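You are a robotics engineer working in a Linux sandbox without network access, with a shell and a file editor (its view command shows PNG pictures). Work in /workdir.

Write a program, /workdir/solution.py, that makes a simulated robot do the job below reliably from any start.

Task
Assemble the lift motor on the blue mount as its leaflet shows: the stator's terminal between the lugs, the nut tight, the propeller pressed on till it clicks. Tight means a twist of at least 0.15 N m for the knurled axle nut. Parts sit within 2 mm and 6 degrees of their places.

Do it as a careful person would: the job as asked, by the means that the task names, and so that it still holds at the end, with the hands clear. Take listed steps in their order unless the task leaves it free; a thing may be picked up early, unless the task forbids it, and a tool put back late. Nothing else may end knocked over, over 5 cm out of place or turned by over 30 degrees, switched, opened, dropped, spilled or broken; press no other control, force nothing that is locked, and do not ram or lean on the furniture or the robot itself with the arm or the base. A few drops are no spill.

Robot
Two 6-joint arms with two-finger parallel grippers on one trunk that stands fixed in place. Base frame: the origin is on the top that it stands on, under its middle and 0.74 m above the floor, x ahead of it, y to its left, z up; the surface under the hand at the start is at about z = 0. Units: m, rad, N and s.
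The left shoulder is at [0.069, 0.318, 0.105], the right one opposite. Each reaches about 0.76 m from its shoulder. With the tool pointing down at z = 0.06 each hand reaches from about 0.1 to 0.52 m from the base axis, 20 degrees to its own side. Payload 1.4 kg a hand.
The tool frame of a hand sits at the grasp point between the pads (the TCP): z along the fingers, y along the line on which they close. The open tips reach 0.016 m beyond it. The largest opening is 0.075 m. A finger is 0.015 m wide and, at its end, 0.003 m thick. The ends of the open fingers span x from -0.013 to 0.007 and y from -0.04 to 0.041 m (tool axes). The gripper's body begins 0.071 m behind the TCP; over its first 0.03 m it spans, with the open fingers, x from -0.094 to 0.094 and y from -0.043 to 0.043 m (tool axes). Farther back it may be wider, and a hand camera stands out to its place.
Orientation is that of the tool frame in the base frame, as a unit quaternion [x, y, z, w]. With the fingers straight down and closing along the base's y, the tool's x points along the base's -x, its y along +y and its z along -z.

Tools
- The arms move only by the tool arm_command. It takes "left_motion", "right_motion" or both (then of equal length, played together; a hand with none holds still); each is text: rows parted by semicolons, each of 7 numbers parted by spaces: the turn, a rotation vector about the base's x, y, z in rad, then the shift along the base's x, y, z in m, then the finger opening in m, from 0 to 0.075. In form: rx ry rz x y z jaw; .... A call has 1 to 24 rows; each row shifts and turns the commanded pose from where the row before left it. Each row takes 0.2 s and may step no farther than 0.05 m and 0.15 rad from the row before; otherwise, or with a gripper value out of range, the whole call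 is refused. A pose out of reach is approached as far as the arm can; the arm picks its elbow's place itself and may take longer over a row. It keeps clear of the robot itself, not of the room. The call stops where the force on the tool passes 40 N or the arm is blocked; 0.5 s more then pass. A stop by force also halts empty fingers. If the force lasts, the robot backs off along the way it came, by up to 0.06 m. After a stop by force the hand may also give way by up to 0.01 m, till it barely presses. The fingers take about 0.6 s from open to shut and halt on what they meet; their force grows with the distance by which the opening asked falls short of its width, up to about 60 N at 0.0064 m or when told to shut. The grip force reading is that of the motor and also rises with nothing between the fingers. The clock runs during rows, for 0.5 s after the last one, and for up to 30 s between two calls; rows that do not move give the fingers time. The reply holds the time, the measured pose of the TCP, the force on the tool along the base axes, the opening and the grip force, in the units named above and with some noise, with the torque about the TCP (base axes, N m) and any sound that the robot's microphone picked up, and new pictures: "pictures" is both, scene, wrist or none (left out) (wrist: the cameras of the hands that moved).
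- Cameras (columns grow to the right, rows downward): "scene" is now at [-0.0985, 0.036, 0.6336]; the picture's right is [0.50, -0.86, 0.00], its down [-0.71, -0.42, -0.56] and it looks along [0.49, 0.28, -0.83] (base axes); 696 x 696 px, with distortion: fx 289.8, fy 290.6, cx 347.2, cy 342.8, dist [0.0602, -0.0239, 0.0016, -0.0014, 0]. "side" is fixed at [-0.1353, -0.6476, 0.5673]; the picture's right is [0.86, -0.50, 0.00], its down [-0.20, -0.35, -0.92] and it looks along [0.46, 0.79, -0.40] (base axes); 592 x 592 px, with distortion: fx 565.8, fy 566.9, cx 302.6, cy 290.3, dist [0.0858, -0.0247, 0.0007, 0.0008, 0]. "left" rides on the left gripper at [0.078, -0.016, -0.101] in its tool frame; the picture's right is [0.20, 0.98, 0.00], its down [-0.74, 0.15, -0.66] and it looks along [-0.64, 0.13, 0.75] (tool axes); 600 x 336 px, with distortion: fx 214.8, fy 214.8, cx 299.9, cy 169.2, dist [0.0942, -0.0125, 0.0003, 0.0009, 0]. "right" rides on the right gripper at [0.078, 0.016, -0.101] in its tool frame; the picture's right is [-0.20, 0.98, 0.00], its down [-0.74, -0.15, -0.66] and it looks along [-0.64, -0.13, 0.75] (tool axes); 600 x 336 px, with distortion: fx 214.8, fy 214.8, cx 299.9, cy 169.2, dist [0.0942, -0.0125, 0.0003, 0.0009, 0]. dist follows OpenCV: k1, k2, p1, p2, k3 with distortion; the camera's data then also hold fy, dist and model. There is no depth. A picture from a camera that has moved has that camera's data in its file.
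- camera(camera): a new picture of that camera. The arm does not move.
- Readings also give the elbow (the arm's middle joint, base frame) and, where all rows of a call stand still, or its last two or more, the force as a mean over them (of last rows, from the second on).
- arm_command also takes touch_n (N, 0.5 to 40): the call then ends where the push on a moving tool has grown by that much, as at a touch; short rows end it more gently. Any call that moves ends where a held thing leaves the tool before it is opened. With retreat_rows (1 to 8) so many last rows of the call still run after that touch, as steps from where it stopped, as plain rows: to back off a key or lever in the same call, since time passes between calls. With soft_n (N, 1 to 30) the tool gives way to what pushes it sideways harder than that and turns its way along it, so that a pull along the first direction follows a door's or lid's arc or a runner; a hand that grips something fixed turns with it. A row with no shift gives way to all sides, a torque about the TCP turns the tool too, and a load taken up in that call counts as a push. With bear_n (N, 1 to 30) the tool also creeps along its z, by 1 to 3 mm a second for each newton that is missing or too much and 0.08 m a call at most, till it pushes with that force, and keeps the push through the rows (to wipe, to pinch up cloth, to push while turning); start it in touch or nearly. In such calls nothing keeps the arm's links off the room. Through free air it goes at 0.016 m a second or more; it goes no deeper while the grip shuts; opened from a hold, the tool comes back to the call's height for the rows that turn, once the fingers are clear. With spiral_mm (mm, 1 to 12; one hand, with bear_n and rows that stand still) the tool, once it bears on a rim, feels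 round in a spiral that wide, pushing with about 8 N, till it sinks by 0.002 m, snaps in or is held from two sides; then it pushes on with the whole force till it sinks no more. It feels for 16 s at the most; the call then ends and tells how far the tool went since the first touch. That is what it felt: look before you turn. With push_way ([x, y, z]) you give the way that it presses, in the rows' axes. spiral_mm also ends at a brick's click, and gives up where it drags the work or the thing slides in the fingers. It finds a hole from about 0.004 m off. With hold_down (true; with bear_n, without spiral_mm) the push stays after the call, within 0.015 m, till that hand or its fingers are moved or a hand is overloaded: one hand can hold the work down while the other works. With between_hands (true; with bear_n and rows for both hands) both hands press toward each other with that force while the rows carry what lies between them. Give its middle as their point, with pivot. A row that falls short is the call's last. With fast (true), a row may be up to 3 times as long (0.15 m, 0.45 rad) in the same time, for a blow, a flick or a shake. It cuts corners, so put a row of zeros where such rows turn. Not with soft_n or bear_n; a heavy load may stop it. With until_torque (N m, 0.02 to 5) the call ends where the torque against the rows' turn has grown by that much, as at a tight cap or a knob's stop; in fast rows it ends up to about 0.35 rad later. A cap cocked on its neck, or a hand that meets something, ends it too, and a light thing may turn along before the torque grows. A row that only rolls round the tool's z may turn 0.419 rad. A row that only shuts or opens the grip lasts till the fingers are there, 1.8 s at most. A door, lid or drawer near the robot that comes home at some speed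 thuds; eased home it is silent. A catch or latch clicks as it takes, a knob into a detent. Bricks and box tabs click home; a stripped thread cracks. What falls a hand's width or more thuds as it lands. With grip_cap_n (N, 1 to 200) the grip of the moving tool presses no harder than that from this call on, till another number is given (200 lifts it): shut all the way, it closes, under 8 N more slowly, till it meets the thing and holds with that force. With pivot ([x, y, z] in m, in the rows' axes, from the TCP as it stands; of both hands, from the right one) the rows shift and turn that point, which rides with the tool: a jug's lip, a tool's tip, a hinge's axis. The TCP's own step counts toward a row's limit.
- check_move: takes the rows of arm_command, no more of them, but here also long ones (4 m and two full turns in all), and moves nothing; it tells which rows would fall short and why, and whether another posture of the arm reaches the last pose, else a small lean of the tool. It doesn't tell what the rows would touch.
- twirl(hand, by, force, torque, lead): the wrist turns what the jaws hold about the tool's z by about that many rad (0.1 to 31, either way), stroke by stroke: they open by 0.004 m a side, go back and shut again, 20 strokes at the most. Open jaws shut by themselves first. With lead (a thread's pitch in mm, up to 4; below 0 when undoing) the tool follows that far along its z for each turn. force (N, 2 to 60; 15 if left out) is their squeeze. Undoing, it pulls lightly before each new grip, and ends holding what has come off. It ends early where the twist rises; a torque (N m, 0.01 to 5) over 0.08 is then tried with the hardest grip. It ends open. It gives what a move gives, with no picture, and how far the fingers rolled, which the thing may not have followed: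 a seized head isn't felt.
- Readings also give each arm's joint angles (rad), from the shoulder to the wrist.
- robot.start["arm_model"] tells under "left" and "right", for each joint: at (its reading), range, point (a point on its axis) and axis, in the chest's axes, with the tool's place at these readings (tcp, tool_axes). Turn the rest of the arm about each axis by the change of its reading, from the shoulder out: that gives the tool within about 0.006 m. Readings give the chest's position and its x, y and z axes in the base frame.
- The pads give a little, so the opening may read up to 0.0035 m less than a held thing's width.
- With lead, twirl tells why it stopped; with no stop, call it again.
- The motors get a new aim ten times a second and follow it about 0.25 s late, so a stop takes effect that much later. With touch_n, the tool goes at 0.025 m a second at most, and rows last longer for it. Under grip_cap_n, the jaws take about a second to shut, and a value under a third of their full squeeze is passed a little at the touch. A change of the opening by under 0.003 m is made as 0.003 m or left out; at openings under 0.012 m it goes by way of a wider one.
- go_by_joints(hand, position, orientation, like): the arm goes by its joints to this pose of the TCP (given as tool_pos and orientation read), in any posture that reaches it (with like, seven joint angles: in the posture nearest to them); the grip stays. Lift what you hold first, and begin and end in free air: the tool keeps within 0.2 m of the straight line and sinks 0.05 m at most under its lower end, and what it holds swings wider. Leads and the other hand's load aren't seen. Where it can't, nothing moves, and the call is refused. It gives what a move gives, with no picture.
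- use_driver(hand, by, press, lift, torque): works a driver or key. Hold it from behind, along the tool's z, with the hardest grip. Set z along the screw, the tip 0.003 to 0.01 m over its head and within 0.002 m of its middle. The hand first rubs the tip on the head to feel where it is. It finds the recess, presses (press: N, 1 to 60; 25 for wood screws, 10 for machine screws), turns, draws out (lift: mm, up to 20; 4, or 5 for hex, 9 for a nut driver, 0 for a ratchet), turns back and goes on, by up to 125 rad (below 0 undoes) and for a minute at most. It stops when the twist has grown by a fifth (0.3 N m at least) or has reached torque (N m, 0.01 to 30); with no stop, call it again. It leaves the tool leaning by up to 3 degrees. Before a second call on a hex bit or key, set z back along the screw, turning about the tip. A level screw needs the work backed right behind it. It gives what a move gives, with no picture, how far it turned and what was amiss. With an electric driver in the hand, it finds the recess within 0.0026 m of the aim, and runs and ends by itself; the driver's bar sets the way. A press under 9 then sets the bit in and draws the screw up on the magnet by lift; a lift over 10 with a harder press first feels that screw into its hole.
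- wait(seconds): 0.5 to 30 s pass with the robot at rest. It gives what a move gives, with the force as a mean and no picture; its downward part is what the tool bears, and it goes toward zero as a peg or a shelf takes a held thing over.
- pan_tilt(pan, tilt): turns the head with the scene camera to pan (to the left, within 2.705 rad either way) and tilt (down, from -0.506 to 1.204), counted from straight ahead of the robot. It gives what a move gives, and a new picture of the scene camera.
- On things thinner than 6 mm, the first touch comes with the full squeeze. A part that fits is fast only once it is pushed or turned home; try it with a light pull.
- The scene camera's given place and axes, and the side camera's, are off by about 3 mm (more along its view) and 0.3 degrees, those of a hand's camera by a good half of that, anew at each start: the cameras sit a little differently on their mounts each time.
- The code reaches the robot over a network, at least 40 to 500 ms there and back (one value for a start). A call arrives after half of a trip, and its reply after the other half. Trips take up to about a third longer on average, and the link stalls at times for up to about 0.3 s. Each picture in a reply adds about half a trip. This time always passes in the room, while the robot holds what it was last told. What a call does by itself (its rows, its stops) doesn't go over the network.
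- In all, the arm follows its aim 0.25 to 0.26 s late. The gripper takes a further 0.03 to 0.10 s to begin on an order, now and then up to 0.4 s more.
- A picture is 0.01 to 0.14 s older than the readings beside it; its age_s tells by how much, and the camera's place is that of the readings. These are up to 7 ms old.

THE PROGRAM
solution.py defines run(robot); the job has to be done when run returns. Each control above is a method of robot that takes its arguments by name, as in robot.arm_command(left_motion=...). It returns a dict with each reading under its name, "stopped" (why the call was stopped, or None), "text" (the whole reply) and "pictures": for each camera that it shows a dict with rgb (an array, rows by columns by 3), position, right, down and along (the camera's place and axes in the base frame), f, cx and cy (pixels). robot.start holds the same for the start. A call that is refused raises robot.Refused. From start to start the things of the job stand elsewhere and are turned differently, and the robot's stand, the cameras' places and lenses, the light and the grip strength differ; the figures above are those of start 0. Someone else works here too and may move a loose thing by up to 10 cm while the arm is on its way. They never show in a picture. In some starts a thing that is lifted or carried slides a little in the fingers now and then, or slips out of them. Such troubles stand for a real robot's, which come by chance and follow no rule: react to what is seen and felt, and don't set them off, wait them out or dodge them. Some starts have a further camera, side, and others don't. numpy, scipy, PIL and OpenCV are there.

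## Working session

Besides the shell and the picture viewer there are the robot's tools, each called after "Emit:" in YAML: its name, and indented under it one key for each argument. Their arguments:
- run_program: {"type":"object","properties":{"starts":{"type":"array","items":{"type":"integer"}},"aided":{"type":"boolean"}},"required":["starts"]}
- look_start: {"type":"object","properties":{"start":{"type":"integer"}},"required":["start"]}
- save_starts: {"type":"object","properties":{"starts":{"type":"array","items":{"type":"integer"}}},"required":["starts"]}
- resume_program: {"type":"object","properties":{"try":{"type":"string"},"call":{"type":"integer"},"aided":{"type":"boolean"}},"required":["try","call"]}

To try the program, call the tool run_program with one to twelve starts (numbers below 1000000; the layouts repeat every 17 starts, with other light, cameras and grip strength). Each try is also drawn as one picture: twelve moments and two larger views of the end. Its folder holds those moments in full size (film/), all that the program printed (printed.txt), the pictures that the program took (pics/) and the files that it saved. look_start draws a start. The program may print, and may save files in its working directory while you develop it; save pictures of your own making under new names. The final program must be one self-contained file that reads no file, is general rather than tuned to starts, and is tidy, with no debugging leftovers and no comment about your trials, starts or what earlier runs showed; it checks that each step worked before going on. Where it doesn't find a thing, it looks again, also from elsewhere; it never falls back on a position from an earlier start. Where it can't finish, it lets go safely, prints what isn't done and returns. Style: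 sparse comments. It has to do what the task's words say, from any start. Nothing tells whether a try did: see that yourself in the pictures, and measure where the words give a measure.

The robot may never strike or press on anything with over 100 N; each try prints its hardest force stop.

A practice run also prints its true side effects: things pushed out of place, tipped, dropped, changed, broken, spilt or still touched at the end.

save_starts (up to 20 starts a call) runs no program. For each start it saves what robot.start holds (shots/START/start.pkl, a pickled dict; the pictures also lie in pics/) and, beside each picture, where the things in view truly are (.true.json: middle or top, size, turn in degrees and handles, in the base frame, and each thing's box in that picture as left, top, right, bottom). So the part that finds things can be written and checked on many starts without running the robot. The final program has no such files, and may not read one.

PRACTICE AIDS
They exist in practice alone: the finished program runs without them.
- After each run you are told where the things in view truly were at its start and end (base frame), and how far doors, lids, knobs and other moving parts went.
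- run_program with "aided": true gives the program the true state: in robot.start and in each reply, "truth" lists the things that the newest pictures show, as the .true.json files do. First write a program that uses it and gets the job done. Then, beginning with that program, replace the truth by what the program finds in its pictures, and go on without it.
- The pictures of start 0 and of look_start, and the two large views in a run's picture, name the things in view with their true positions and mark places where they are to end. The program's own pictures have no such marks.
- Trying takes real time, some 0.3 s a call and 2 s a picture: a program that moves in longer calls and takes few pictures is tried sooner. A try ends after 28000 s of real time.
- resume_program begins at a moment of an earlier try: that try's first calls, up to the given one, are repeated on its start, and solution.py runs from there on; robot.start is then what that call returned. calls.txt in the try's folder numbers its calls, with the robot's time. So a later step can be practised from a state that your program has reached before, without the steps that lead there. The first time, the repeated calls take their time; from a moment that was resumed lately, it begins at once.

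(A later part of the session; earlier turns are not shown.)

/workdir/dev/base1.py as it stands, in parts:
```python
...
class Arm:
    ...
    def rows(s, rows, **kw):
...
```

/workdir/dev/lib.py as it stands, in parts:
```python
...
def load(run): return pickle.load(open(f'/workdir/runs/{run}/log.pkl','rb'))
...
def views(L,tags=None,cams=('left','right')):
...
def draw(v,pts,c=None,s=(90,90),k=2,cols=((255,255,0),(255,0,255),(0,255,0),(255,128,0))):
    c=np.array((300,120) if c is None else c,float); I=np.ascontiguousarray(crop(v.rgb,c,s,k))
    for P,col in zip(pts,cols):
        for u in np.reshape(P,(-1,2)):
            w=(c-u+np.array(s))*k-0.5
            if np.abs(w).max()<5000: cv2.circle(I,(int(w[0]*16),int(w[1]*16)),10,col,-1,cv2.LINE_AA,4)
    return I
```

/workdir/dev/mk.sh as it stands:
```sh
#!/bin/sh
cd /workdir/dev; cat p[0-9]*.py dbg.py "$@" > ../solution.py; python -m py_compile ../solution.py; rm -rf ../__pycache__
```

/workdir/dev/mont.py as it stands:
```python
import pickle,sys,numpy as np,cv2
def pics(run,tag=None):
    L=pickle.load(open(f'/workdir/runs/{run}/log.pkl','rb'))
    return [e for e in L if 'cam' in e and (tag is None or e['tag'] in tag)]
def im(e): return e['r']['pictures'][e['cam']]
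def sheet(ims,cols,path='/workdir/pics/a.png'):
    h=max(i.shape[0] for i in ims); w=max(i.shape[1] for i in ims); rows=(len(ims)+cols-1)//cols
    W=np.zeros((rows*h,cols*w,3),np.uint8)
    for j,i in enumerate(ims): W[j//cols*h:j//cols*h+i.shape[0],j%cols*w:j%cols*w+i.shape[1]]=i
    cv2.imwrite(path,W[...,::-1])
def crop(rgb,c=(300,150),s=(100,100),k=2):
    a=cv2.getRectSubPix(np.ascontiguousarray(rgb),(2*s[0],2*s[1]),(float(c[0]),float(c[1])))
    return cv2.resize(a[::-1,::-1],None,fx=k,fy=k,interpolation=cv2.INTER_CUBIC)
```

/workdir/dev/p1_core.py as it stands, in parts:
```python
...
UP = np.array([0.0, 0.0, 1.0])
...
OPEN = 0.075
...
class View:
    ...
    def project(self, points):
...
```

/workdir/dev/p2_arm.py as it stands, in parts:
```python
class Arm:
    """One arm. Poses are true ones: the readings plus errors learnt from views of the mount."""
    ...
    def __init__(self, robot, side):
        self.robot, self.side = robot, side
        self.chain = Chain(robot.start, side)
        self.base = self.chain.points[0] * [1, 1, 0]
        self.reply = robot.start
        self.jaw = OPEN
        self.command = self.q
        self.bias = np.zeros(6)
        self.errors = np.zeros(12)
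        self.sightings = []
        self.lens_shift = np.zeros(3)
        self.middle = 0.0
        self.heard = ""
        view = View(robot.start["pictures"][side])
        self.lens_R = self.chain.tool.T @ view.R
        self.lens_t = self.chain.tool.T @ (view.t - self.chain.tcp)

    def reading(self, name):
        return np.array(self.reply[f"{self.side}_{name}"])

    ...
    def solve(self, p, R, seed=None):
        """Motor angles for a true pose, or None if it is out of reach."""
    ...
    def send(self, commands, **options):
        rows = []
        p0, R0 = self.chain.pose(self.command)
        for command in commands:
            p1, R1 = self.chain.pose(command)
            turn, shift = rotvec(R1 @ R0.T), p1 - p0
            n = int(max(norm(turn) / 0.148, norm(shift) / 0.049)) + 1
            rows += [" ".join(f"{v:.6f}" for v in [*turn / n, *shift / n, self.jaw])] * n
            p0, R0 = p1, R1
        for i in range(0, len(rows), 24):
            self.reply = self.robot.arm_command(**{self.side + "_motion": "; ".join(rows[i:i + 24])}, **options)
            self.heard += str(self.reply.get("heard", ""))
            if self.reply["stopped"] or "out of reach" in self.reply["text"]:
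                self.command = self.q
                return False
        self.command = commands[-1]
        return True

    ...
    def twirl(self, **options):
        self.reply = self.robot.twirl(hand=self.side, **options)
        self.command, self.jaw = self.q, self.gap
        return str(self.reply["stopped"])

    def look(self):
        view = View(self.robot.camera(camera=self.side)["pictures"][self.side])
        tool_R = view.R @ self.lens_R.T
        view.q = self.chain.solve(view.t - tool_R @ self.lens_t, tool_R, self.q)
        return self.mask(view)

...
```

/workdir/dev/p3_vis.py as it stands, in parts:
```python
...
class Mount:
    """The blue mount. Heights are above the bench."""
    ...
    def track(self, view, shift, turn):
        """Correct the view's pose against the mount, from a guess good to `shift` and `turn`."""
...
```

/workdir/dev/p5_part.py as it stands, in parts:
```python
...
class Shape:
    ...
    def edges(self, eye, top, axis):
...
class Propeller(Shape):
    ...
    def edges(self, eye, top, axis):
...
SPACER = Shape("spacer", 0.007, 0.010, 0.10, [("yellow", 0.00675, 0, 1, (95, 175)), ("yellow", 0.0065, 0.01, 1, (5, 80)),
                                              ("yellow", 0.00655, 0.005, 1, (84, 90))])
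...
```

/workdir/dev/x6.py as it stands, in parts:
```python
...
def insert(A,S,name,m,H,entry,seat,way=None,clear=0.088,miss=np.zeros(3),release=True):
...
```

```bash
cd /workdir; cat dev/p8_job.py dev/dbg.py
```

```text
class Job:
    PARKED = {"left": 0.95, "right": -0.35}

    def __init__(self, robot):
        self.robot = robot
        self.arms = self.left, self.right = Arm(robot, "left"), Arm(robot, "right")
        reach = np.min([norm(BENCH - arm.base[:2], axis=-1) for arm in self.arms], 0)
        self.allowed = (reach > 0.08) & (reach < 0.56) & (BENCH[..., 0] > 0.03)
        self.arm, self.mount = self.left, None
        self.done, self.things, self.pegs = [], {}, []
        self.held = self.taken = self.heading = self.last_seen = None
        self.clicked, self.tries, self.random = False, 0, np.random.default_rng(0)

    @property
    def step(self):
        return STEPS[len(self.done)]

    @property
    def stack_top(self):
        return max([Mount.TIP] + [step.top for step in self.done])

    # Moving

    def check_hold(self):
        if self.held and self.arm.gap < 2 * self.step.shape.radius - 0.007:
            self.last_seen, self.held = self.held.moved(*self.arm.pose()), None
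            raise Mishap("it slipped out of the fingers")

    def move(self, arm, p, R, **options):
        smooth = arm.move(p, R, **options)
        self.check_hold()
        if not smooth and norm(arm.pose()[0] - p) > 0.012:
            raise Mishap(f"the {arm.side} arm was stopped: {arm.reply['stopped']}")

    def foot(self):
        """The middle of the held part's underside, in tool axes."""
        return self.held.top - self.held.axis * self.step.shape.height

    def cruising_height(self, arm):
        if self.held and arm is self.arm:
            return self.stack_top + 0.016 + max(self.foot()[2], 0.014)
        return self.stack_top + 0.045

    def rise(self, arm):
        p, R = arm.pose()
        if p[2] < self.cruising_height(arm) - 0.007:
            self.move(arm, np.r_[p[:2], self.cruising_height(arm)], R, step=0.015)

    def travel(self, arm, p, R):
        """Up, across and down."""
        height = self.cruising_height(arm)
        if norm((arm.pose()[0] - p)[:2]) > 0.02:
            self.rise(arm)
            if p[2] < height - 0.007:
                self.move(arm, np.r_[p[:2], height], R)
        self.move(arm, p, R, rest=2)

    def park(self, arm, angle=None):
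        angle = self.PARKED[arm.side] if angle is None else angle
        p = arm.base + flat(angle) * 0.27 + UP * 0.15
        if norm(arm.pose()[0] - p) > 0.03:
            self.travel(arm, p, attitude(angle, 0.08))

    def use(self, arm):
        self.park(self.right if arm is self.left else self.left)
        self.arm = arm
        if not arm.sightings:
            self.calibrate(arm)

    def planner(self, arm, target):
        obstacles = list(self.pegs)
        for shape in {step.shape for step in STEPS[len(self.done) + 1:]}:
            for place in self.things.get(shape, []):
                obstacles += footprint(shape, place)
        obstacles = [one for one in obstacles if norm(one[:2] - target.top[:2]) > 0.015]
        return Planner(arm, self.mount, self.done, obstacles, lambda: 0.4 * self.tries * self.random.random())

    # Looking

    def hide_stack(self, view):
        ring = flat(np.linspace(0, 6, 16))
        for step in self.done:
            rim = self.mount.centre + ring * (step.shape.radius + 0.002)
            view.hide(np.r_[rim + UP * step.seat, rim + UP * step.top])
        return view

    def scene(self):
        view = View(self.robot.camera(camera="scene")["pictures"]["scene"])
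        cube = np.array([(x, y, z) for x in (-1, 1) for y in (-1, 1) for z in (-1, 1)]) * 0.028
        for arm in self.arms:
            p, R, _, joints = arm.chain.links(arm.q)
            view.hide(p + hand_points(arm.gap) @ R.T)
            for one, other in zip(joints, joints[1:]):
                view.hide(np.r_[one + cube, other + cube])
        self.hide_stack(view)
        for step in STEPS[len(self.done) + 1:]:
            places = [place for score, place in spot(view, step.shape, self.allowed) if score > step.score]
            if places:
                self.things[step.shape] = places
        return view

    def overviews(self):
        """Pictures of the bench, each with less in the way or from somewhere else."""
        yield self.scene()
        for arm in self.arms:
            self.park(arm)
        yield self.scene()
        self.park(self.left, -0.6)
        yield self.scene()
        self.park(self.left)
        for pan in (-0.2, 0.45):
            self.robot.pan_tilt(pan=pan, tilt=1.0)
            yield self.scene()
        for arm, angles in ((self.left, (0.9, 0.1, -0.7)), (self.right, (0.9, 0.2))):
            for angle in angles:
                self.park(self.right if arm is self.left else self.left)
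                self.park(arm, angle)
                yield self.hide_stack(arm.look())

    def find_mount(self):
        best = 0.55
        for count, view in enumerate(self.overviews()):
            score, mount = spot_mount(view, self.allowed)
            note("mount", score, mount and mount.centre, mount and mount.yaw)
            if score > best:
                best, self.mount = score, mount
            if best > 0.78 or self.mount and count > 1:
                return
        raise Trouble("the blue mount isn't in sight")

    def calibrate(self, arm):
        """Learn the arm's errors from views of the mount."""
        outward, views = arm.outward(self.mount.centre), []
        arm.jaw = OPEN
        for roll, pitch in ((0, 0.05), (1.2, 0.1), (-1.2, 0.1), (0, 0.3), (0.6, 0.15), (-0.6, 0.15)):
            p = self.mount.centre + flat(outward + roll) * 0.015 + UP * (self.stack_top + 0.052)
            self.travel(arm, p, attitude(outward + roll, pitch))
            views.append(arm.look())
            if len(views) < 4:
                continue
            seat_camera(arm, views)
            arm.sightings, arm.errors = [], np.zeros(12)
            for view in views:
                doubt = (0.005, 0.02) if arm.sightings else (0.015, 0.08)
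                if self.mount.track(arm.mask(view), *doubt):
                    arm.learn(view, self.mount.tip, view.weight)
            note("cal", arm.side, [v.support for v in views], arm.errors, arm.lens_shift)
            if len(arm.sightings) >= 4:
                return
        if len(arm.sightings) < 2:
            arm.sightings = []
            raise Mishap(f"the {arm.side} hand's camera doesn't make out the mount")

    def sight(self):
        """A hand view whose pose is measured against the mount."""
        view = self.arm.look()
        if not (self.mount.track(view, 0.004, 0.015) or self.mount.track(self.arm.mask(view), 0.01, 0.05)):
            raise Mishap("the mount isn't in sight")
        return view

    def by_reach(self, point):
        return sorted(self.arms, key=lambda arm: norm(point - arm.base))

    def inspect(self, guess):
        """Look for the part round a place, with a hand camera from a safe height."""
        step, arm = self.step, self.by_reach(guess.top)[0]
        for rolls in (ROLLS[::2], np.array([1.0, 1.4]), np.array([-1.0, -1.4])):
            pose = self.planner(arm, guess).vantage(guess.top, self.stack_top + 0.045, rolls)
            if pose is None:
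                continue
            self.use(arm)
            arm.jaw = OPEN
            self.travel(arm, *pose)
            view = self.hide_stack(arm.look())
            near = self.allowed & (norm(BENCH - guess.top[:2], axis=-1) < 0.16)
            for score, place in spot(view, step.shape, near)[:3]:
                found, share = step.shape.fit(view, place, [0.01, 0.01, 0.006], 0.12 if step.shape is BELL else 0.01, 12)
                note("inspect", score, share, found.top, found.way, true(step.shape, found))
                if score > step.score - 0.14 and share > step.share * 0.8:
                    break
            else:
                return None
            if step.shape is not STATOR or found.way is not None:
                return found
            guess = found
        return None

    def guesses(self):
        """Where the part may be: the likely places of each overview, and the doubtful ones last."""
        step, doubtful = self.step, []
        for view in self.overviews():
            for score, place in spot(view, step.shape, self.allowed):
                if score > step.score:
                    yield place
                elif score > step.score - 0.14:
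                    doubtful.append((score, place))
        yield from [place for _, place in sorted(doubtful, key=lambda pair: -pair[0])[:8]]

    def find(self):
        found, tried = self.last_seen and self.inspect(self.last_seen), []
        if found:
            return found
        for guess in self.guesses():
            if all(norm((guess.top - top)[:2]) > 0.02 for top in tried):
                tried.append(guess.top)
                found = self.inspect(guess)
                if found:
                    return found
        raise Mishap("it isn't in sight")

    def over_axle(self, place):
        return norm((place.top - self.mount.centre)[:2]) < 0.006

    def on_axle(self, view, guess):
        """The part as it sits on the axle, or None."""
        shape, best = self.step.shape, (None, self.step.share * 0.6)
        for rise in (0, 0.008, 0.018):
            top = self.mount.centre + UP * (guess.top[2] + rise)
            found, share = shape.fit(view, Place(top, UP, guess.way), [0.0003, 0.0003, 0.005], 0.01, 4)
            note("axle", share, found.top - self.mount.centre, found.way, true(shape, found))
            if share > best[1] + 0.1 * bool(best[0]) and norm((found.top - top)[:2]) < 0.002:
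                best = (found, share)
        return best[0]

    def measure(self, guess, reach):
        """The part under the open hand, and the TCP as the same picture has it."""
        step, shape, arm = self.step, self.step.shape, self.arm
        if self.over_axle(guess):
            view = self.sight()
            found = self.on_axle(view, guess)
            if found is None:
                raise Mishap("it isn't on the axle")
            return found, arm.tool(view)[0]
        view = arm.look()
        found, share = shape.fit(view, guess, [0.01, 0.01, 0.008], 0.12 if shape is BELL else 0.01, reach)
        note("measure", share, found.top, found.axis[:2], found.way, true(shape, found))
        if share < step.share:
            raise Mishap("it isn't where it was")
        rises = step.rests + shape.height - found.top[2]
        if shape in (SPACER, NUT) and np.abs(rises).min() < 0.006:
            # Their outlines give the distance poorly: take the height from what they stand on.
            rise = rises[np.argmin(np.abs(rises) - 0.003 * (step.rests == step.rests[0]))]
            ray = found.top - view.t
            spread = [0.01, 0.01, 0.0005 if shape is SPACER else 0.001]
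            found = shape.fit(view, Place(found.top + ray * rise / ray[2]), spread, 0.005, 2)[0]
        elif reach > 10 and abs(rises[0]) < {BEARING: 0.007, STATOR: 0.004}.get(shape, 0):
            before = arm.eye(view.q)
            view.t = view.t + UP * rises[0]
            arm.learn(view, found.top + UP * rises[0], np.array([[0, 0, 1500.0, 0, 0, 0]]))
            found = found.within(*before).moved(*arm.eye(view.q))
        return found, arm.pose(view.q)[0]

    def regard(self, view):
        """Bring the held part's place in the fingers up to date."""
        self.check_hold()
        shape, (p, R) = self.step.shape, self.arm.tool(view)
        tight, loose = ([0.001, 0.0001, 0.0002], [0.002, 0.0001, 0.004]) if shape is SPACER else (
            [0.002, 0.001, 0.0007], [0.005, 0.002, 0.005])
        guess = self.held.moved(p, R)
        found, share = shape.fit(view, guess, R @ np.diag(tight) ** 2 @ R.T, 0.01 if shape is SPACER else 0.02, 3)
        slid, better = shape.fit(view, guess, R @ np.diag(loose) ** 2 @ R.T, 0.15, 14)
        note(" held", share, found.within(p, R).top, found.within(p, R).axis[:2], better, slid.within(p, R).top)
        if better > share + 0.2:
            found, share = slid, better
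        if share > 0.15:
            self.held = found.within(p, R)
        if shape is BEARING:
            self.arm.middle = self.held.top[1]

    # Handling

    def straddle(self, found, R):
        """Bring the open fingers down round the part."""
        step, arm = self.step, self.arm
        arm.jaw = step.opening
        self.travel(arm, step.grasp(found, R) + found.axis * (step.depth + 0.012), R)
        for lift, slack in ((step.depth + 0.012, 0.003), (0, 0.0015)):
            for count in range(5):
                axis = found.axis
                found, p = self.measure(found, 18 if lift and not count else 8)
                self.last_seen = found
                if lift:
                    R = tilted(found.axis) @ tilted(axis).T @ R
                miss = step.grasp(found, R) + found.axis * lift - p
                note(" miss", miss)
                if norm(miss[:2]) < slack * (1 + count / 4) and abs(miss[2]) < (0.006 if lift else 0.002 + count / 3000):
                    break
                if norm(miss) > 0.006:
                    self.move(arm, arm.pose()[0] + miss, R, step=0.01, rest=2)
                else:
                    arm.nudge(arm.pose()[0], miss)
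            else:
                raise Mishap("the fingers don't get round it")
            if lift:
                self.move(arm, arm.pose()[0] + miss - found.axis * lift, R, step=0.01, rest=2)
        return found, found.within(p, arm.pose()[1])

    def take(self, found):
        step, shape = self.step, self.step.shape
        self.last_seen = found
        for arm in self.by_reach(found.top):
            plan = self.planner(arm, found).transfer(step, found)
            if plan:
                break
        else:
            raise Mishap("neither hand reaches it")
        self.use(arm)
        R, self.heading = plan
        found, held = self.straddle(found, R)
        arm.grip(0)
        note("grip", arm.gap)
        if abs(arm.gap - 2 * shape.radius + 0.0015) > 0.003:
            raise Mishap("the fingers didn't close on it")
        held.top[1] = arm.middle
        self.held = held
        if not self.over_axle(found):
            self.taken = found, heading_of(R)
        if abs(found.top[2] - shape.height - PEG) < 0.004:
            self.pegs.append([*found.top[:2], 0.007, 0.024])
        self.regard(arm.look())

    def lift(self):
        arm, found = self.arm, self.last_seen
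        p, R = arm.pose()
        if self.step.shape is PROPELLER and not self.over_axle(found):
            # A blade may lie under the mount's flange.
            offset = (found.top - self.mount.centre) * [1, 1, 0]
            away = offset - found.way * np.clip(offset @ found.way, -0.14, 0.14)
            if norm(away) < 0.06:
                p = p + UP * 0.006
                self.move(arm, p, R, step=0.004)
                p = p + away * (0.068 / norm(away) - 1)
                self.move(arm, p, R, step=0.01)
        self.move(arm, p + UP * 0.02, R, step=0.007, rest=0)

    def upright(self):
        """The tool's axes that hold the part upright and turned as the leaflet shows."""
        R = attitude(self.heading, 0)
        R = tilted(R @ self.held.axis).T @ R
        return R if self.held.way is None else rot(UP * self.misturn(R @ self.held.way)) @ R

    def misturn(self, way):
        return wrap(self.mount.yaw + np.pi - bearing_of(way), np.pi if self.step.shape is PROPELLER else 2 * np.pi)

    def gauge(self):
        """The held part's foot from the mount's middle, and how far the arm's own figure for it is off."""
        view = self.sight()
        self.regard(view)
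        p, R = self.arm.tool(view)
        foot = p + R @ self.foot()
        note(" foot", view.support, foot - self.mount.centre, (R @ self.held.axis)[:2], true(self.step.shape, Place(foot)))
        return foot - self.mount.centre, foot - self.foot_point()

    def foot_point(self):
        p, R = self.arm.pose()
        return p + R @ self.foot()

    def carry(self, foot, **options):
        R = self.upright()
        self.move(self.arm, self.mount.centre + foot - R @ self.foot(), R, rest=2, **options)

    def aim(self, height, slack):
        """Centre the held part over the axle, allowing for the arc on which the shoulder will lower it."""
        arm, fine = self.arm, slack < 0.001
        for count in range(8):
            foot, error = self.gauge()
            arc = arm.levers(self.foot_point())[:, 1]
            miss = UP * height - foot + fine * (arc / arc[2] - UP) * (height - self.step.entry)
            askew = norm(rotvec(self.upright() @ arm.pose()[1].T) * [1, 1, 1.7 * (self.held.way is not None)])
            if fine and askew > 0.06 and count < 3 or norm(miss) > 0.006:
                self.carry(foot + miss - error, step=0.01)
            elif norm(miss[:2]) > slack * (1 + count / 10) or abs(miss[2]) > 0.003:
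                arm.nudge(self.foot_point(), miss)
            else:
                return error
        raise Mishap("it doesn't come to rest over the axle")

    def enter(self, error):
        """Lower the part by the shoulder alone. Tells whether its guide took it."""
        step, arm = self.step, self.arm
        start, height = arm.q, self.foot_point()[2] + error[2]
        enough = min(0.006, step.entry - step.release - 0.0005)
        for depth in (0.003, 0.007, 0.011, 0.015):
            goal = arm.q
            goal[1] = start[1] + (step.entry - depth - height) / arm.levers(self.foot_point())[2, 1]
            arm.follow(np.linspace(arm.q, goal, 3)[1:], free=False)
            note(" enter", self.foot_point() + error - self.mount.centre, arm.reading("ft_force"))
            if self.foot_point()[2] + error[2] < step.entry - enough:
                break
        depth = step.entry - self.gauge()[0][2]
        if depth > enough * 0.7:
            return True
        if step.shape is SPACER or self.tries:
            # It stands on the rim, which tells how far from the camera it really is.
            ray = self.held.top - arm.lens_t - arm.lens_shift
            self.held.top += ray * (depth - 0.0007) / (arm.pose()[1] @ ray)[2]
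        arm.follow([start], rest=2, free=False)
        return False

    def place(self):
        step, arm = self.step, self.arm
        R, clear, arm.heard = self.upright(), self.stack_top + 0.016, ""
        self.travel(arm, self.mount.centre + UP * clear - R @ self.foot(), R)
        error = self.aim(clear, 0.004 if step.entry > 0.07 else 0.002)
        self.carry(UP * (step.entry + 0.005) - error, step=0.008)
        for _ in range(4):
            error = self.aim(step.entry + 0.005, 0.0007)
            if self.enter(error):
                break
        else:
            raise Mishap("it doesn't go onto the axle")
        for extra in (0, 0.005, 0.01):
            if self.foot_point()[2] + error[2] < step.release + 0.002:
                break
            self.carry(UP * (step.release - extra) - error, step=0.006, free=False)
            note(" lower", self.foot_point() + error - self.mount.centre, arm.reading("ft_force"))
        if step.shape is PROPELLER:
            self.click()
        self.let_go()

    def click(self):
        arm = self.arm
        for force in (14, 20, 26, 32):
            arm.press(self.foot_point(), force)
            note(" press", self.foot_point() - self.mount.centre, arm.reading("ft_force"), arm.heard)
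            self.check_hold()
            self.clicked = "snap" in arm.heard or "click" in arm.heard
            if self.clicked:
                return
        arm.relax()
        raise Mishap("it doesn't click")

    def let_go(self):
        self.last_seen, self.held = self.held.moved(*self.arm.pose()), None
        self.arm.relax()
        self.arm.grip(2 * self.step.shape.radius + 0.012)
        p, R = self.arm.pose()
        self.move(self.arm, np.r_[p[:2], max(self.stack_top, self.last_seen.top[2]) + 0.04], R, step=0.012)

    def put_back(self):
        """Set the held part down where it was taken, or beside its peg."""
        taken, self.heading = self.taken
        spot, rest = taken.top * [1, 1, 0], taken.top[2] - self.step.shape.height
        if rest > PEG - 0.004:
            spot, rest = spot + flat(bearing_of(self.mount.centre - spot)) * 0.025, BOARD
        R = attitude(self.heading, 0)
        R = tilted(R @ self.held.axis).T @ R
        self.travel(self.arm, spot + UP * (rest + 0.012) - R @ self.foot(), R)
        self.move(self.arm, spot + UP * (rest - 0.002) - R @ self.foot(), R, step=0.004, free=False, rest=2)
        self.let_go()

    def tighten(self, nut):
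        arm, stops = self.left, 0
        self.use(arm)
        for _ in range(7):
            nut = self.straddle(nut, attitude(arm.outward(nut.top), 0))[0]
            note("nut", nut.top - self.mount.centre)
            if stops > 1 and nut.top[2] < self.step.top + 0.002:
                return self.rise(arm)
            stop = arm.twirl(by=20, force=20, torque=0.3, lead=1.25)
            note("twirl", stop, arm.reply.get("fingers rolled"))
            stops = stops + 1 if "torque" in stop else 0
        raise Mishap("it doesn't come tight")

    def examine(self):
        """The part on the axle, or None if it isn't there."""
        step, seen = self.step, self.last_seen
        if not seen or norm((seen.top - self.mount.centre)[:2]) > 0.012:
            return None
        arm = self.arm
        for roll in (None, 0.8, -0.8):
            if roll:
                heading = arm.outward(self.mount.centre) + roll
                self.travel(arm, self.mount.centre + UP * max(self.cruising_height(arm), step.top + 0.04),
                            attitude(heading, 0.1))
            found = self.on_axle(self.sight(), Place(UP * step.top, UP, seen.way))
            if found:
                return found
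        return None

    def fit(self):
        """Work on the present step, from wherever it was left, until the part is seen in its place."""
        step = self.step
        if self.held and self.tries % 3 == 2:
            self.put_back()
        for _ in range(3):
            if not self.held:
                found = self.examine()
                if found and step.shape is NUT and found.top[2] < step.release + NUT.height + 0.002:
                    return self.tighten(found)
                if found and found.top[2] < step.top + 0.002 and (step.shape is not PROPELLER or self.clicked):
                    if found.way is None or abs(self.misturn(found.way)) < 0.08:
                        return
                self.take(found or self.find())
                if self.clicked:
                    self.carry(self.foot_point() - self.mount.centre, free=False)
                    self.let_go()
                    continue
                self.lift()
            self.place()
        raise Mishap("it doesn't sit in its place")

    def recover(self):
        self.arm.relax()
        if self.held and self.arm.gap < 2 * self.step.shape.radius - 0.007:
            self.held = None
        if not self.held and self.arm.gap < self.step.opening - 0.004:
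            self.arm.grip(self.step.opening)
        self.rise(self.arm)

    def assemble(self):
        self.find_mount()
        for step in STEPS:
            self.last_seen = None
            for self.tries in range(7):
                try:
                    note("==", step.shape.name, self.tries)
                    if self.tries:
                        self.recover()
                    self.fit()
                    break
                except Mishap as mishap:
                    note("MISHAP", mishap)
                    reason = mishap
            else:
                raise Trouble(f"{step.shape.name}: {reason}")
            self.done.append(step)


def run(robot):
    robot = Spy(robot)  # debug
    job = Job(robot)
    JOB[:] = [job]  # debug
    try:
        job.assemble()
        print("The lift motor is assembled.")
    except (Trouble, Mishap, robot.Refused) as trouble:
        print(f"Not done: {', '.join(step.shape.name for step in STEPS[len(job.done):])} ({trouble}).")
        if job.held:
            job.put_back()
    finally:  # debug
        dump(robot)  # debug
    for arm in job.arms:
        job.park(arm)


import pickle
np.set_printoptions(precision=4, suppress=True, linewidth=170)
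LOG, TAG, JOB = [], [''], []
class Spy:
    def __init__(s, robot): s.r = robot; s.start = robot.start; s.Refused = robot.Refused
    def __getattr__(s, name):
        f = getattr(s.r, name)
        def call(**kw):
            import sys
            fr = sys._getframe(1); names = []
            while fr is not None and len(names) < 9: names.append(fr.f_code.co_name); fr = fr.f_back
            r = f(**kw)
            j = JOB[0] if JOB else None
            e = dict(call=name, kw=kw, r=r, tag=(STEPS[min(len(j.done), 6)].shape.name + ':' + '<'.join(n for n in names if n not in ('look', 'send', 'follow', 'move', 'run', 'assemble', 'fit'))) if j else TAG[0])
            if name == 'camera':
                e['cam'] = kw['camera']
                for a in j.arms if j else []:
                    if a.side == kw['camera']: e['cal'] = (a.errors.copy(), a.lens_shift.copy())
            if j and j.mount: e['mount'] = (j.mount.centre, j.mount.yaw)
            if j: e['held'] = j.held and (j.held.top.copy(), j.held.axis.copy()); e['done'] = len(j.done)
            LOG.append(e)
            x = [l for l in r['text'].split('\n') if not l.startswith(('left_', 'right_', 'clock', 'chest', 'head', 'left joints', 'right joints', 'stops so', 'taken', 'fingers rolled', 'strokes'))]
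            if x: OUT.append('   ! %d %s %s' % (len(LOG), name, x))
            return r
        return call
OUT = []
def dump(robot):
    pickle.dump([dict(call='start', r=robot.start)] + LOG, open('log.pkl', 'wb')); open('notes.txt', 'w').write('\n'.join(OUT) + '\n')
    print('calls', len(LOG), 'clock', [e['r']['clock'] for e in LOG if 'clock' in e['r']][-1:], [l for l in OUT if 'MISHAP' in l or '!' in l and 'snap' not in l and 'torque asked' not in l][:12])
def truth(r, name): return [t for t in r.get('truth', []) if name in t['name'] and 'leaf' not in t['name']]
def true(shape, place):
    T = truth([e for e in LOG if 'cam' in e][-1]['r'], {'bearing': 'ball', 'bell': 'rotor bell'}.get(shape.name, shape.name))
    if not T: return ''
    t = min(T, key=lambda t: norm(np.array(t['centre']) - place.top))
    return 'T(%d %d z%d-%d t%s y%s)' % (*[round(v * 1000) for v in t['centre'][:2] + t['foot_top_z']], t['tilt'], t['yaw'])
def note(*a):
    def f(v):
        if isinstance(v, np.ndarray): return '[' + ' '.join('%.1f' % x for x in (v if np.abs(v).max() > 1.01 else v * 1000)) + ']'
        if isinstance(v, (float, np.floating)): return '%.3f' % v
        return str(v)
    OUT.append('%d ' % len(LOG) + ' '.join(f(v) for v in a))
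```

```bash
cd /workdir/dev; python - <<'E'
import re
s=open('p2_arm.py').read()
s=s.replace("""        self.reply = robot.start
        self.jaw = OPEN
""","""        self.read(robot.start)
        self.jaw = OPEN
""")
s=s.replace("""    @property
    def q(self):
        return self.reading("joint angles")[self.chain.used]

""","""    def read(self, reply):
        self.reply = reply
        self.q = self.reading("joint angles")[self.chain.used]

""")
s=s.replace("""            self.reply = self.robot.arm_command(**{self.side + "_motion": "; ".join(rows[i:i + 24])}, **options)
""","""            self.read(self.robot.arm_command(**{self.side + "_motion": "; ".join(rows[i:i + 24])}, **options))
""")
s=s.replace("""        self.reply = self.robot.twirl(hand=self.side, **options)
""","""        self.read(self.robot.twirl(hand=self.side, **options))
""")
s=s.replace("""        view.q = self.chain.solve(view.t - tool_R @ self.lens_t, tool_R, self.q)
""","""        self.q = view.q = self.chain.solve(view.t - tool_R @ self.lens_t, tool_R, self.q)
""")
open('p2_arm.py','w').write(s)
s=open('p8_job.py').read()
s=s.replace("            goal = arm.q\n","            goal = arm.q.copy()\n")
open('p8_job.py','w').write(s)
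E
./mk.sh
```

```text
(no output)
```

Emit:
run_program:
  starts: [0]
  aided: true

```text
start 0: the program ran to its end; ended at 124 s after 101 calls; force stops 0; side effects: none; picture: runs/010_start0/film.png
truly, at the start (base frame, m): ball bearing middle [0.211, 0.18, 0.022], turned 98.0 degrees; ball bearing middle [0.27, 0.188, 0.022], turned 98.0 degrees; brass bearing spacer middle [0.218, 0.126, 0.023], turned 98.0 degrees; copper-wound stator middle [0.3, 0.125, 0.019], turned 79.0 degrees; rotor bell middle [0.188, 0.401, 0.014], turned 139.0 degrees; knurled axle nut middle [0.396, 0.115, 0.018], turned 98.0 degrees; spinner propeller middle [0.303, 0.545, 0.02], turned -76.0 degrees; quadcopter hub plate middle [0.325, -0.37, 0.024], turned -90.0 degrees; quadcopter leaflet middle [0.596, -0.37, 0.133], turned -90.0 degrees; white motor arm middle [0.38, -0.07, 0.039], turned 90.0 degrees; arm board middle [0.347, -0.07, 0.009], turned -90.0 degrees; top plate middle [0.462, -0.07, 0.023], turned 0.0 degrees; red motor arm middle [0.324, -0.07, 0.039], turned 90.0 degrees; white motor arm middle [0.268, -0.07, 0.039], turned 90.0 degrees; red motor arm middle [0.212, -0.07, 0.039], turned 90.0 degrees; flight controller middle [0.412, -0.615, 0.016], turned -90.0 degrees
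truly, at the end (base frame, m): ball bearing middle [0.211, 0.18, 0.022], turned 98.0 degrees; ball bearing middle [0.317, 0.35, 0.039], turned 146.0 degrees; brass bearing spacer middle [0.317, 0.35, 0.047], turned 157.0 degrees; copper-wound stator middle [0.3, 0.125, 0.019], turned 79.0 degrees; rotor bell middle [0.188, 0.401, 0.014], turned 139.0 degrees; knurled axle nut middle [0.396, 0.115, 0.018], turned 98.0 degrees; spinner propeller middle [0.303, 0.545, 0.02], turned -76.0 degrees; quadcopter hub plate middle [0.325, -0.37, 0.024], turned -90.0 degrees; flight controller middle [0.412, -0.615, 0.016], turned -90.0 degrees; quadcopter leaflet middle [0.596, -0.37, 0.133], turned -90.0 degrees; clip-in battery middle [0.472, -0.612, 0.021], turned -90.0 degrees; green push-on propeller middle [0.307, -0.675, 0.022], turned 0.0 degrees; orange push-on propeller middle [0.357, -0.675, 0.022], turned 0.0 degrees; green push-on propeller middle [0.257, -0.675, 0.022], turned 0.0 degrees; propeller board middle [0.347, -0.675, 0.014], turned -90.0 degrees; orange push-on propeller middle [0.207, -0.675, 0.022], turned 0.0 degrees
Not done: spacer, bearing, stator, bell, nut, propeller (spacer: the mount isn't in sight).
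calls 101 clock [123.3] ["69 MISHAP it isn't on the axle", "74 MISHAP it isn't on the axle", "93 MISHAP the right arm can't reach [0.349 0.334 0.123]", "95 MISHAP the mount isn't in sight", "97 MISHAP the mount isn't in sight", "99 MISHAP the mount isn't in sight", "101 MISHAP the mount isn't in sight"]
```

```bash
cd /workdir; cat runs/010_start0/notes.txt | cut -c1-200; cat dev/lib.py
```

```text
1 mount 0.813 [316.0 348.0 0.0] 0.000
1 == bearing 0
11 cal left [172, 150, 159, 125] [0.9 -27.6 21.4 18.9 -6.1 10.0 0.9 0.7 4.4 8.7 -0.5 1.0] [3.1 1.4 -0.9]
13 inspect 0.810 1.000 [268.9 188.2 22.6] None T(270 188 z18-25 t0 y98.0)
13 plan left 0.132 0.030 -0.200 0.000
16 measure 1.000 [268.7 188.6 24.3] [0.0 0.4] None T(270 188 z18-25 t0 y98.0)
16  miss [2.4 -1.7 3.9]
18 measure 0.981 [268.0 190.0 25.0] [0.2 0.7] None T(270 188 z18-25 t0 y98.0)
18  miss [1.1 0.3 1.7]
19 grip 0.020
20  held 0.978 [0.1 0.5 5.3] [-29.2 -5.7] 0.978 [-0.0 0.5 5.5]
24  held 0.978 [0.1 0.5 5.3] [-31.3 -4.9] 1.000 [-0.4 0.5 5.9]
24  foot 154 [0.5 1.2 86.1] [7.1 -6.2] T(317 351 z86-94 t1 y148.0)
26  held 0.957 [-0.0 0.5 5.4] [-33.1 -4.7] 0.978 [-0.6 0.6 6.2]
26  foot 142 [-1.6 -1.3 73.6] [9.5 5.5] T(315 349 z74-81 t1 y148.0)
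28  held 0.978 [-0.0 0.5 5.4] [-31.4 -4.6] 1.000 [-0.4 0.5 6.0]
28  foot 145 [1.4 0.5 72.9] [-8.7 -4.1] T(318 350 z73-81 t1 y148.0)
29  enter [0.1 -0.1 66.2] [-1.1 0.1 0.4]
30  enter [-1.9 -1.0 60.6] [-3.5 -0.6 -0.7]
31  held 0.978 [0.0 0.5 5.4] [-28.9 -3.5] 1.000 [-0.4 0.6 6.0]
31  foot 135 [-0.3 0.1 60.6] [40.0 5.3] T(317 350 z61-69 t2 y148.0)
32  lower [-1.2 0.8 41.8] [2.5 -0.3 3.3]
33  lower [-0.9 -0.8 40.9] [-0.1 0.7 9.2]
37 axle 0.827 [0.1 -0.2 42.3] None T(317 350 z35-42 t0 y146.0)
37 axle 0.827 [0.0 -0.2 42.5] None T(317 350 z35-42 t0 y146.0)
37 axle 0.115 [0.0 0.0 64.3] None T(317 350 z35-42 t0 y146.0)
37 == spacer 0
40 inspect 0.839 0.964 [218.2 125.9 25.4] None T(218 126 z18-28 t0 y98.0)
40 plan left 0.120 0.030 0.000 0.000
43 measure 0.786 [218.6 127.5 26.4] [0.1 0.1] None T(218 126 z18-28 t0 y98.0)
43  miss [2.0 -1.3 5.3]
45 measure 0.786 [218.3 128.0 27.1] [-0.0 -0.1] None T(218 126 z18-28 t0 y98.0)
45  miss [0.3 -0.3 1.0]
46 grip 0.012
47  held 0.769 [-0.1 0.5 5.0] [-22.3 0.3] 0.538 [-0.1 0.5 4.7]
51  held 0.538 [0.1 0.5 5.0] [-22.4 0.5] 0.615 [-0.3 0.5 5.7]
51  foot 162 [-0.2 0.7 86.0] [6.0 -3.8] T(316 351 z88-98 t0 y157.0)
53  held 0.462 [-0.0 0.5 5.0] [-22.3 0.5] 0.846 [-0.4 0.5 5.5]
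53  foot 152 [-0.2 -1.6 74.2] [-28.0 -8.1] T(315 348 z76-87 t1 y158.0)
55  held 0.846 [-0.3 0.5 5.5] [11.1 -9.1] 0.929 [-0.6 0.5 6.2]
55  foot 151 [1.1 -0.4 73.6] [-35.1 -16.1] T(317 349 z76-86 t1 y158.0)
56  enter [-0.8 -0.4 66.3] [-1.4 -1.1 0.5]
57  enter [-0.7 -0.4 61.0] [-2.9 -0.1 0.0]
58  held 0.615 [-0.3 0.5 5.5] [11.1 -8.9] 0.833 [-0.6 0.5 6.0]
58  foot 144 [1.2 -0.0 60.1] [0.7 -4.3] T(317 350 z62-73 t2 y158.0)
59  lower [0.1 -0.4 44.1] [1.7 0.0 4.2]
63 axle 0.107 [0.0 -0.0 53.9] None T(317 350 z42-52 t0 y157.0)
63 axle 0.000 [-0.0 0.0 59.8] None T(317 350 z42-52 t0 y157.0)
63 axle 0.179 [0.0 -0.0 71.4] None T(317 350 z42-52 t0 y157.0)
65 axle 0.143 [-0.0 0.0 53.0] None T(317 350 z42-52 t0 y157.0)
65 axle 0.071 [0.0 -0.0 59.7] None T(317 350 z42-52 t0 y157.0)
65 axle 0.071 [-0.0 -0.0 68.2] None T(317 350 z42-52 t0 y157.0)
67 axle 0.214 [-0.0 -0.0 53.2] None T(317 350 z42-52 t0 y157.0)
67 axle 0.107 [0.0 0.0 60.7] None T(317 350 z42-52 t0 y157.0)
67 axle 0.286 [0.0 0.1 65.7] None T(317 350 z42-52 t0 y157.0)
67 plan left 0.120 0.030 0.000 0.000
69 axle 0.143 [-0.0 -0.0 64.6] None T(317 350 z42-52 t0 y157.0)
69 axle 0.000 [0.0 0.0 73.7] None T(317 350 z42-52 t0 y157.0)
69 axle 0.000 [0.0 0.0 83.7] None T(317 350 z42-52 t0 y157.0)
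69 MISHAP it isn't on the axle
69 == spacer 1
72 axle 0.107 [0.0 -0.0 53.6] None T(317 350 z42-52 t0 y157.0)
72 axle 0.036 [-0.0 0.0 60.2] None T(317 350 z42-52 t0 y157.0)
72 axle 0.286 [-0.0 -0.0 70.2] None T(317 350 z42-52 t0 y157.0)
72 plan left 0.349 0.030 0.400 0.600
74 axle 0.143 [-0.0 -0.0 68.4] None T(317 350 z42-52 t0 y157.0)
74 axle 0.107 [0.0 -0.0 78.2] None T(317 350 z42-52 t0 y157.0)
74 axle 0.000 [0.0 0.0 88.2] None T(317 350 z42-52 t0 y157.0)
74 MISHAP it isn't on the axle
74 == spacer 2
77 axle 0.179 [0.0 -0.0 53.3] None T(317 350 z42-52 t0 y157.0)
77 axle 0.000 [-0.0 0.0 60.2] None T(317 350 z42-52 t0 y157.0)
77 axle 0.214 [0.0 -0.0 69.4] None T(317 350 z42-52 t0 y157.0)
79 axle 0.179 [-0.0 0.0 52.8] None T(317 350 z42-52 t0 y157.0)
79 axle 0.036 [0.0 -0.0 58.8] None T(317 350 z42-52 t0 y157.0)
79 axle 0.250 [-0.0 -0.0 65.9] None T(317 350 z42-52 t0 y157.0)
81 axle 0.143 [-0.0 -0.0 52.6] None T(317 350 z42-52 t0 y157.0)
81 axle 0.071 [-0.0 0.0 59.2] None T(317 350 z42-52 t0 y157.0)
81 axle 0.107 [-0.0 0.0 67.1] None T(317 350 z42-52 t0 y157.0)
83 inspect 0.466 0.214 [462.7 383.0 26.1] None T(317 350 z42-52 t0 y157.0)
83 inspect 0.440 0.214 [464.1 331.5 27.0] None T(317 350 z42-52 t0 y157.0)
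83 inspect 0.433 0.214 [464.5 305.7 26.5] None T(317 350 z42-52 t0 y157.0)
93 MISHAP the right arm can't reach [0.349 0.334 0.123]
93 == spacer 3
95 MISHAP the mount isn't in sight
95 == spacer 4
97 MISHAP the mount isn't in sight
97 == spacer 5
99 MISHAP the mount isn't in sight
99 == spacer 6
101 MISHAP the mount isn't in sight
import pickle,sys,time
exec(''.join(open('/workdir/dev/'+f).read() for f in sorted(__import__('os').listdir('/workdir/dev')) if f.startswith('p') and f[1].isdigit()))
from mont import sheet,crop
np.set_printoptions(precision=3, suppress=True, linewidth=190)
def load(run): return pickle.load(open(f'/workdir/runs/{run}/log.pkl','rb'))
class Fake:
    def __init__(s,start): s.start=start
def views(L,tags=None,cams=('left','right')):
    arms={s:Arm(Fake(L[0]['r']),s) for s in ('left','right')}; out=[]
    for i,e in enumerate(L):
        if 'left_joint angles' in e['r']:
            for a in arms.values(): a.reply=e['r']
        if e.get('cam') in cams and (tags is None or any(e['tag'].startswith(t) for t in tags)):
            v=View(e['r']['pictures'][e['cam']]); v.side=e['cam']; v.tag=e['tag']; v.i=i; v.e=e
            if v.side in arms:
                A=arms[v.side]; tR=v.R@A.lens_R.T; v.q=A.chain.solve(v.t-tR@A.lens_t,tR,A.q); v.gap=A.gap; v.A=A; cal=e.get('cal')
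            if v.side in arms:
                if cal: A.errors,A.lens_shift=cal
                A.mask(v)
            out.append(v)
    return arms,out
def draw(v,pts,c=None,s=(90,90),k=2,cols=((255,255,0),(255,0,255),(0,255,0),(255,128,0))):
    c=np.array((300,120) if c is None else c,float); I=np.ascontiguousarray(crop(v.rgb,c,s,k))
    for P,col in zip(pts,cols):
        for u in np.reshape(P,(-1,2)):
            w=(c-u+np.array(s))*k-0.5
            if np.abs(w).max()<5000: cv2.circle(I,(int(w[0]*16),int(w[1]*16)),10,col,-1,cv2.LINE_AA,4)
    return I
```

```bash
cd /workdir/dev; cat mont.py; python - <<'E'
import re
s=open('lib.py').read()
s=s.replace("for a in arms.values(): a.reply=e['r']","for a in arms.values(): a.read(e['r'])")
open('lib.py','w').write(s)
E
cat > /tmp/a.py <<'E'
import sys; sys.path.insert(0,'/workdir/dev')
from lib import *
L=load('010_start0'); arms,V=views(L)
ims=[]
for v in V:
    if v.i in (37,58,63,65,67,69):
        m=Mount(*v.e['mount']); m.track(v,0.004,0.015)
        top=m.centre+UP*0.052
        P=[v.project(top+p) for c,p,t,o in SPACER.edges(v.t,top,UP)]
        ims.append(draw(v,P,v.project(top),(30,30),6)); ims.append(draw(v,[],v.project(top),(30,30),6))
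sheet(ims,4)
E
python /tmp/a.py
```

```text
import pickle,sys,numpy as np,cv2
def pics(run,tag=None):
    L=pickle.load(open(f'/workdir/runs/{run}/log.pkl','rb'))
    return [e for e in L if 'cam' in e and (tag is None or e['tag'] in tag)]
def im(e): return e['r']['pictures'][e['cam']]
def sheet(ims,cols,path='/workdir/pics/a.png'):
    h=max(i.shape[0] for i in ims); w=max(i.shape[1] for i in ims); rows=(len(ims)+cols-1)//cols
    W=np.zeros((rows*h,cols*w,3),np.uint8)
    for j,i in enumerate(ims): W[j//cols*h:j//cols*h+i.shape[0],j%cols*w:j%cols*w+i.shape[1]]=i
    cv2.imwrite(path,W[...,::-1])
def crop(rgb,c=(300,150),s=(100,100),k=2):
    a=cv2.getRectSubPix(np.ascontiguousarray(rgb),(2*s[0],2*s[1]),(float(c[0]),float(c[1])))
    return cv2.resize(a[::-1,::-1],None,fx=k,fy=k,interpolation=cv2.INTER_CUBIC)
```

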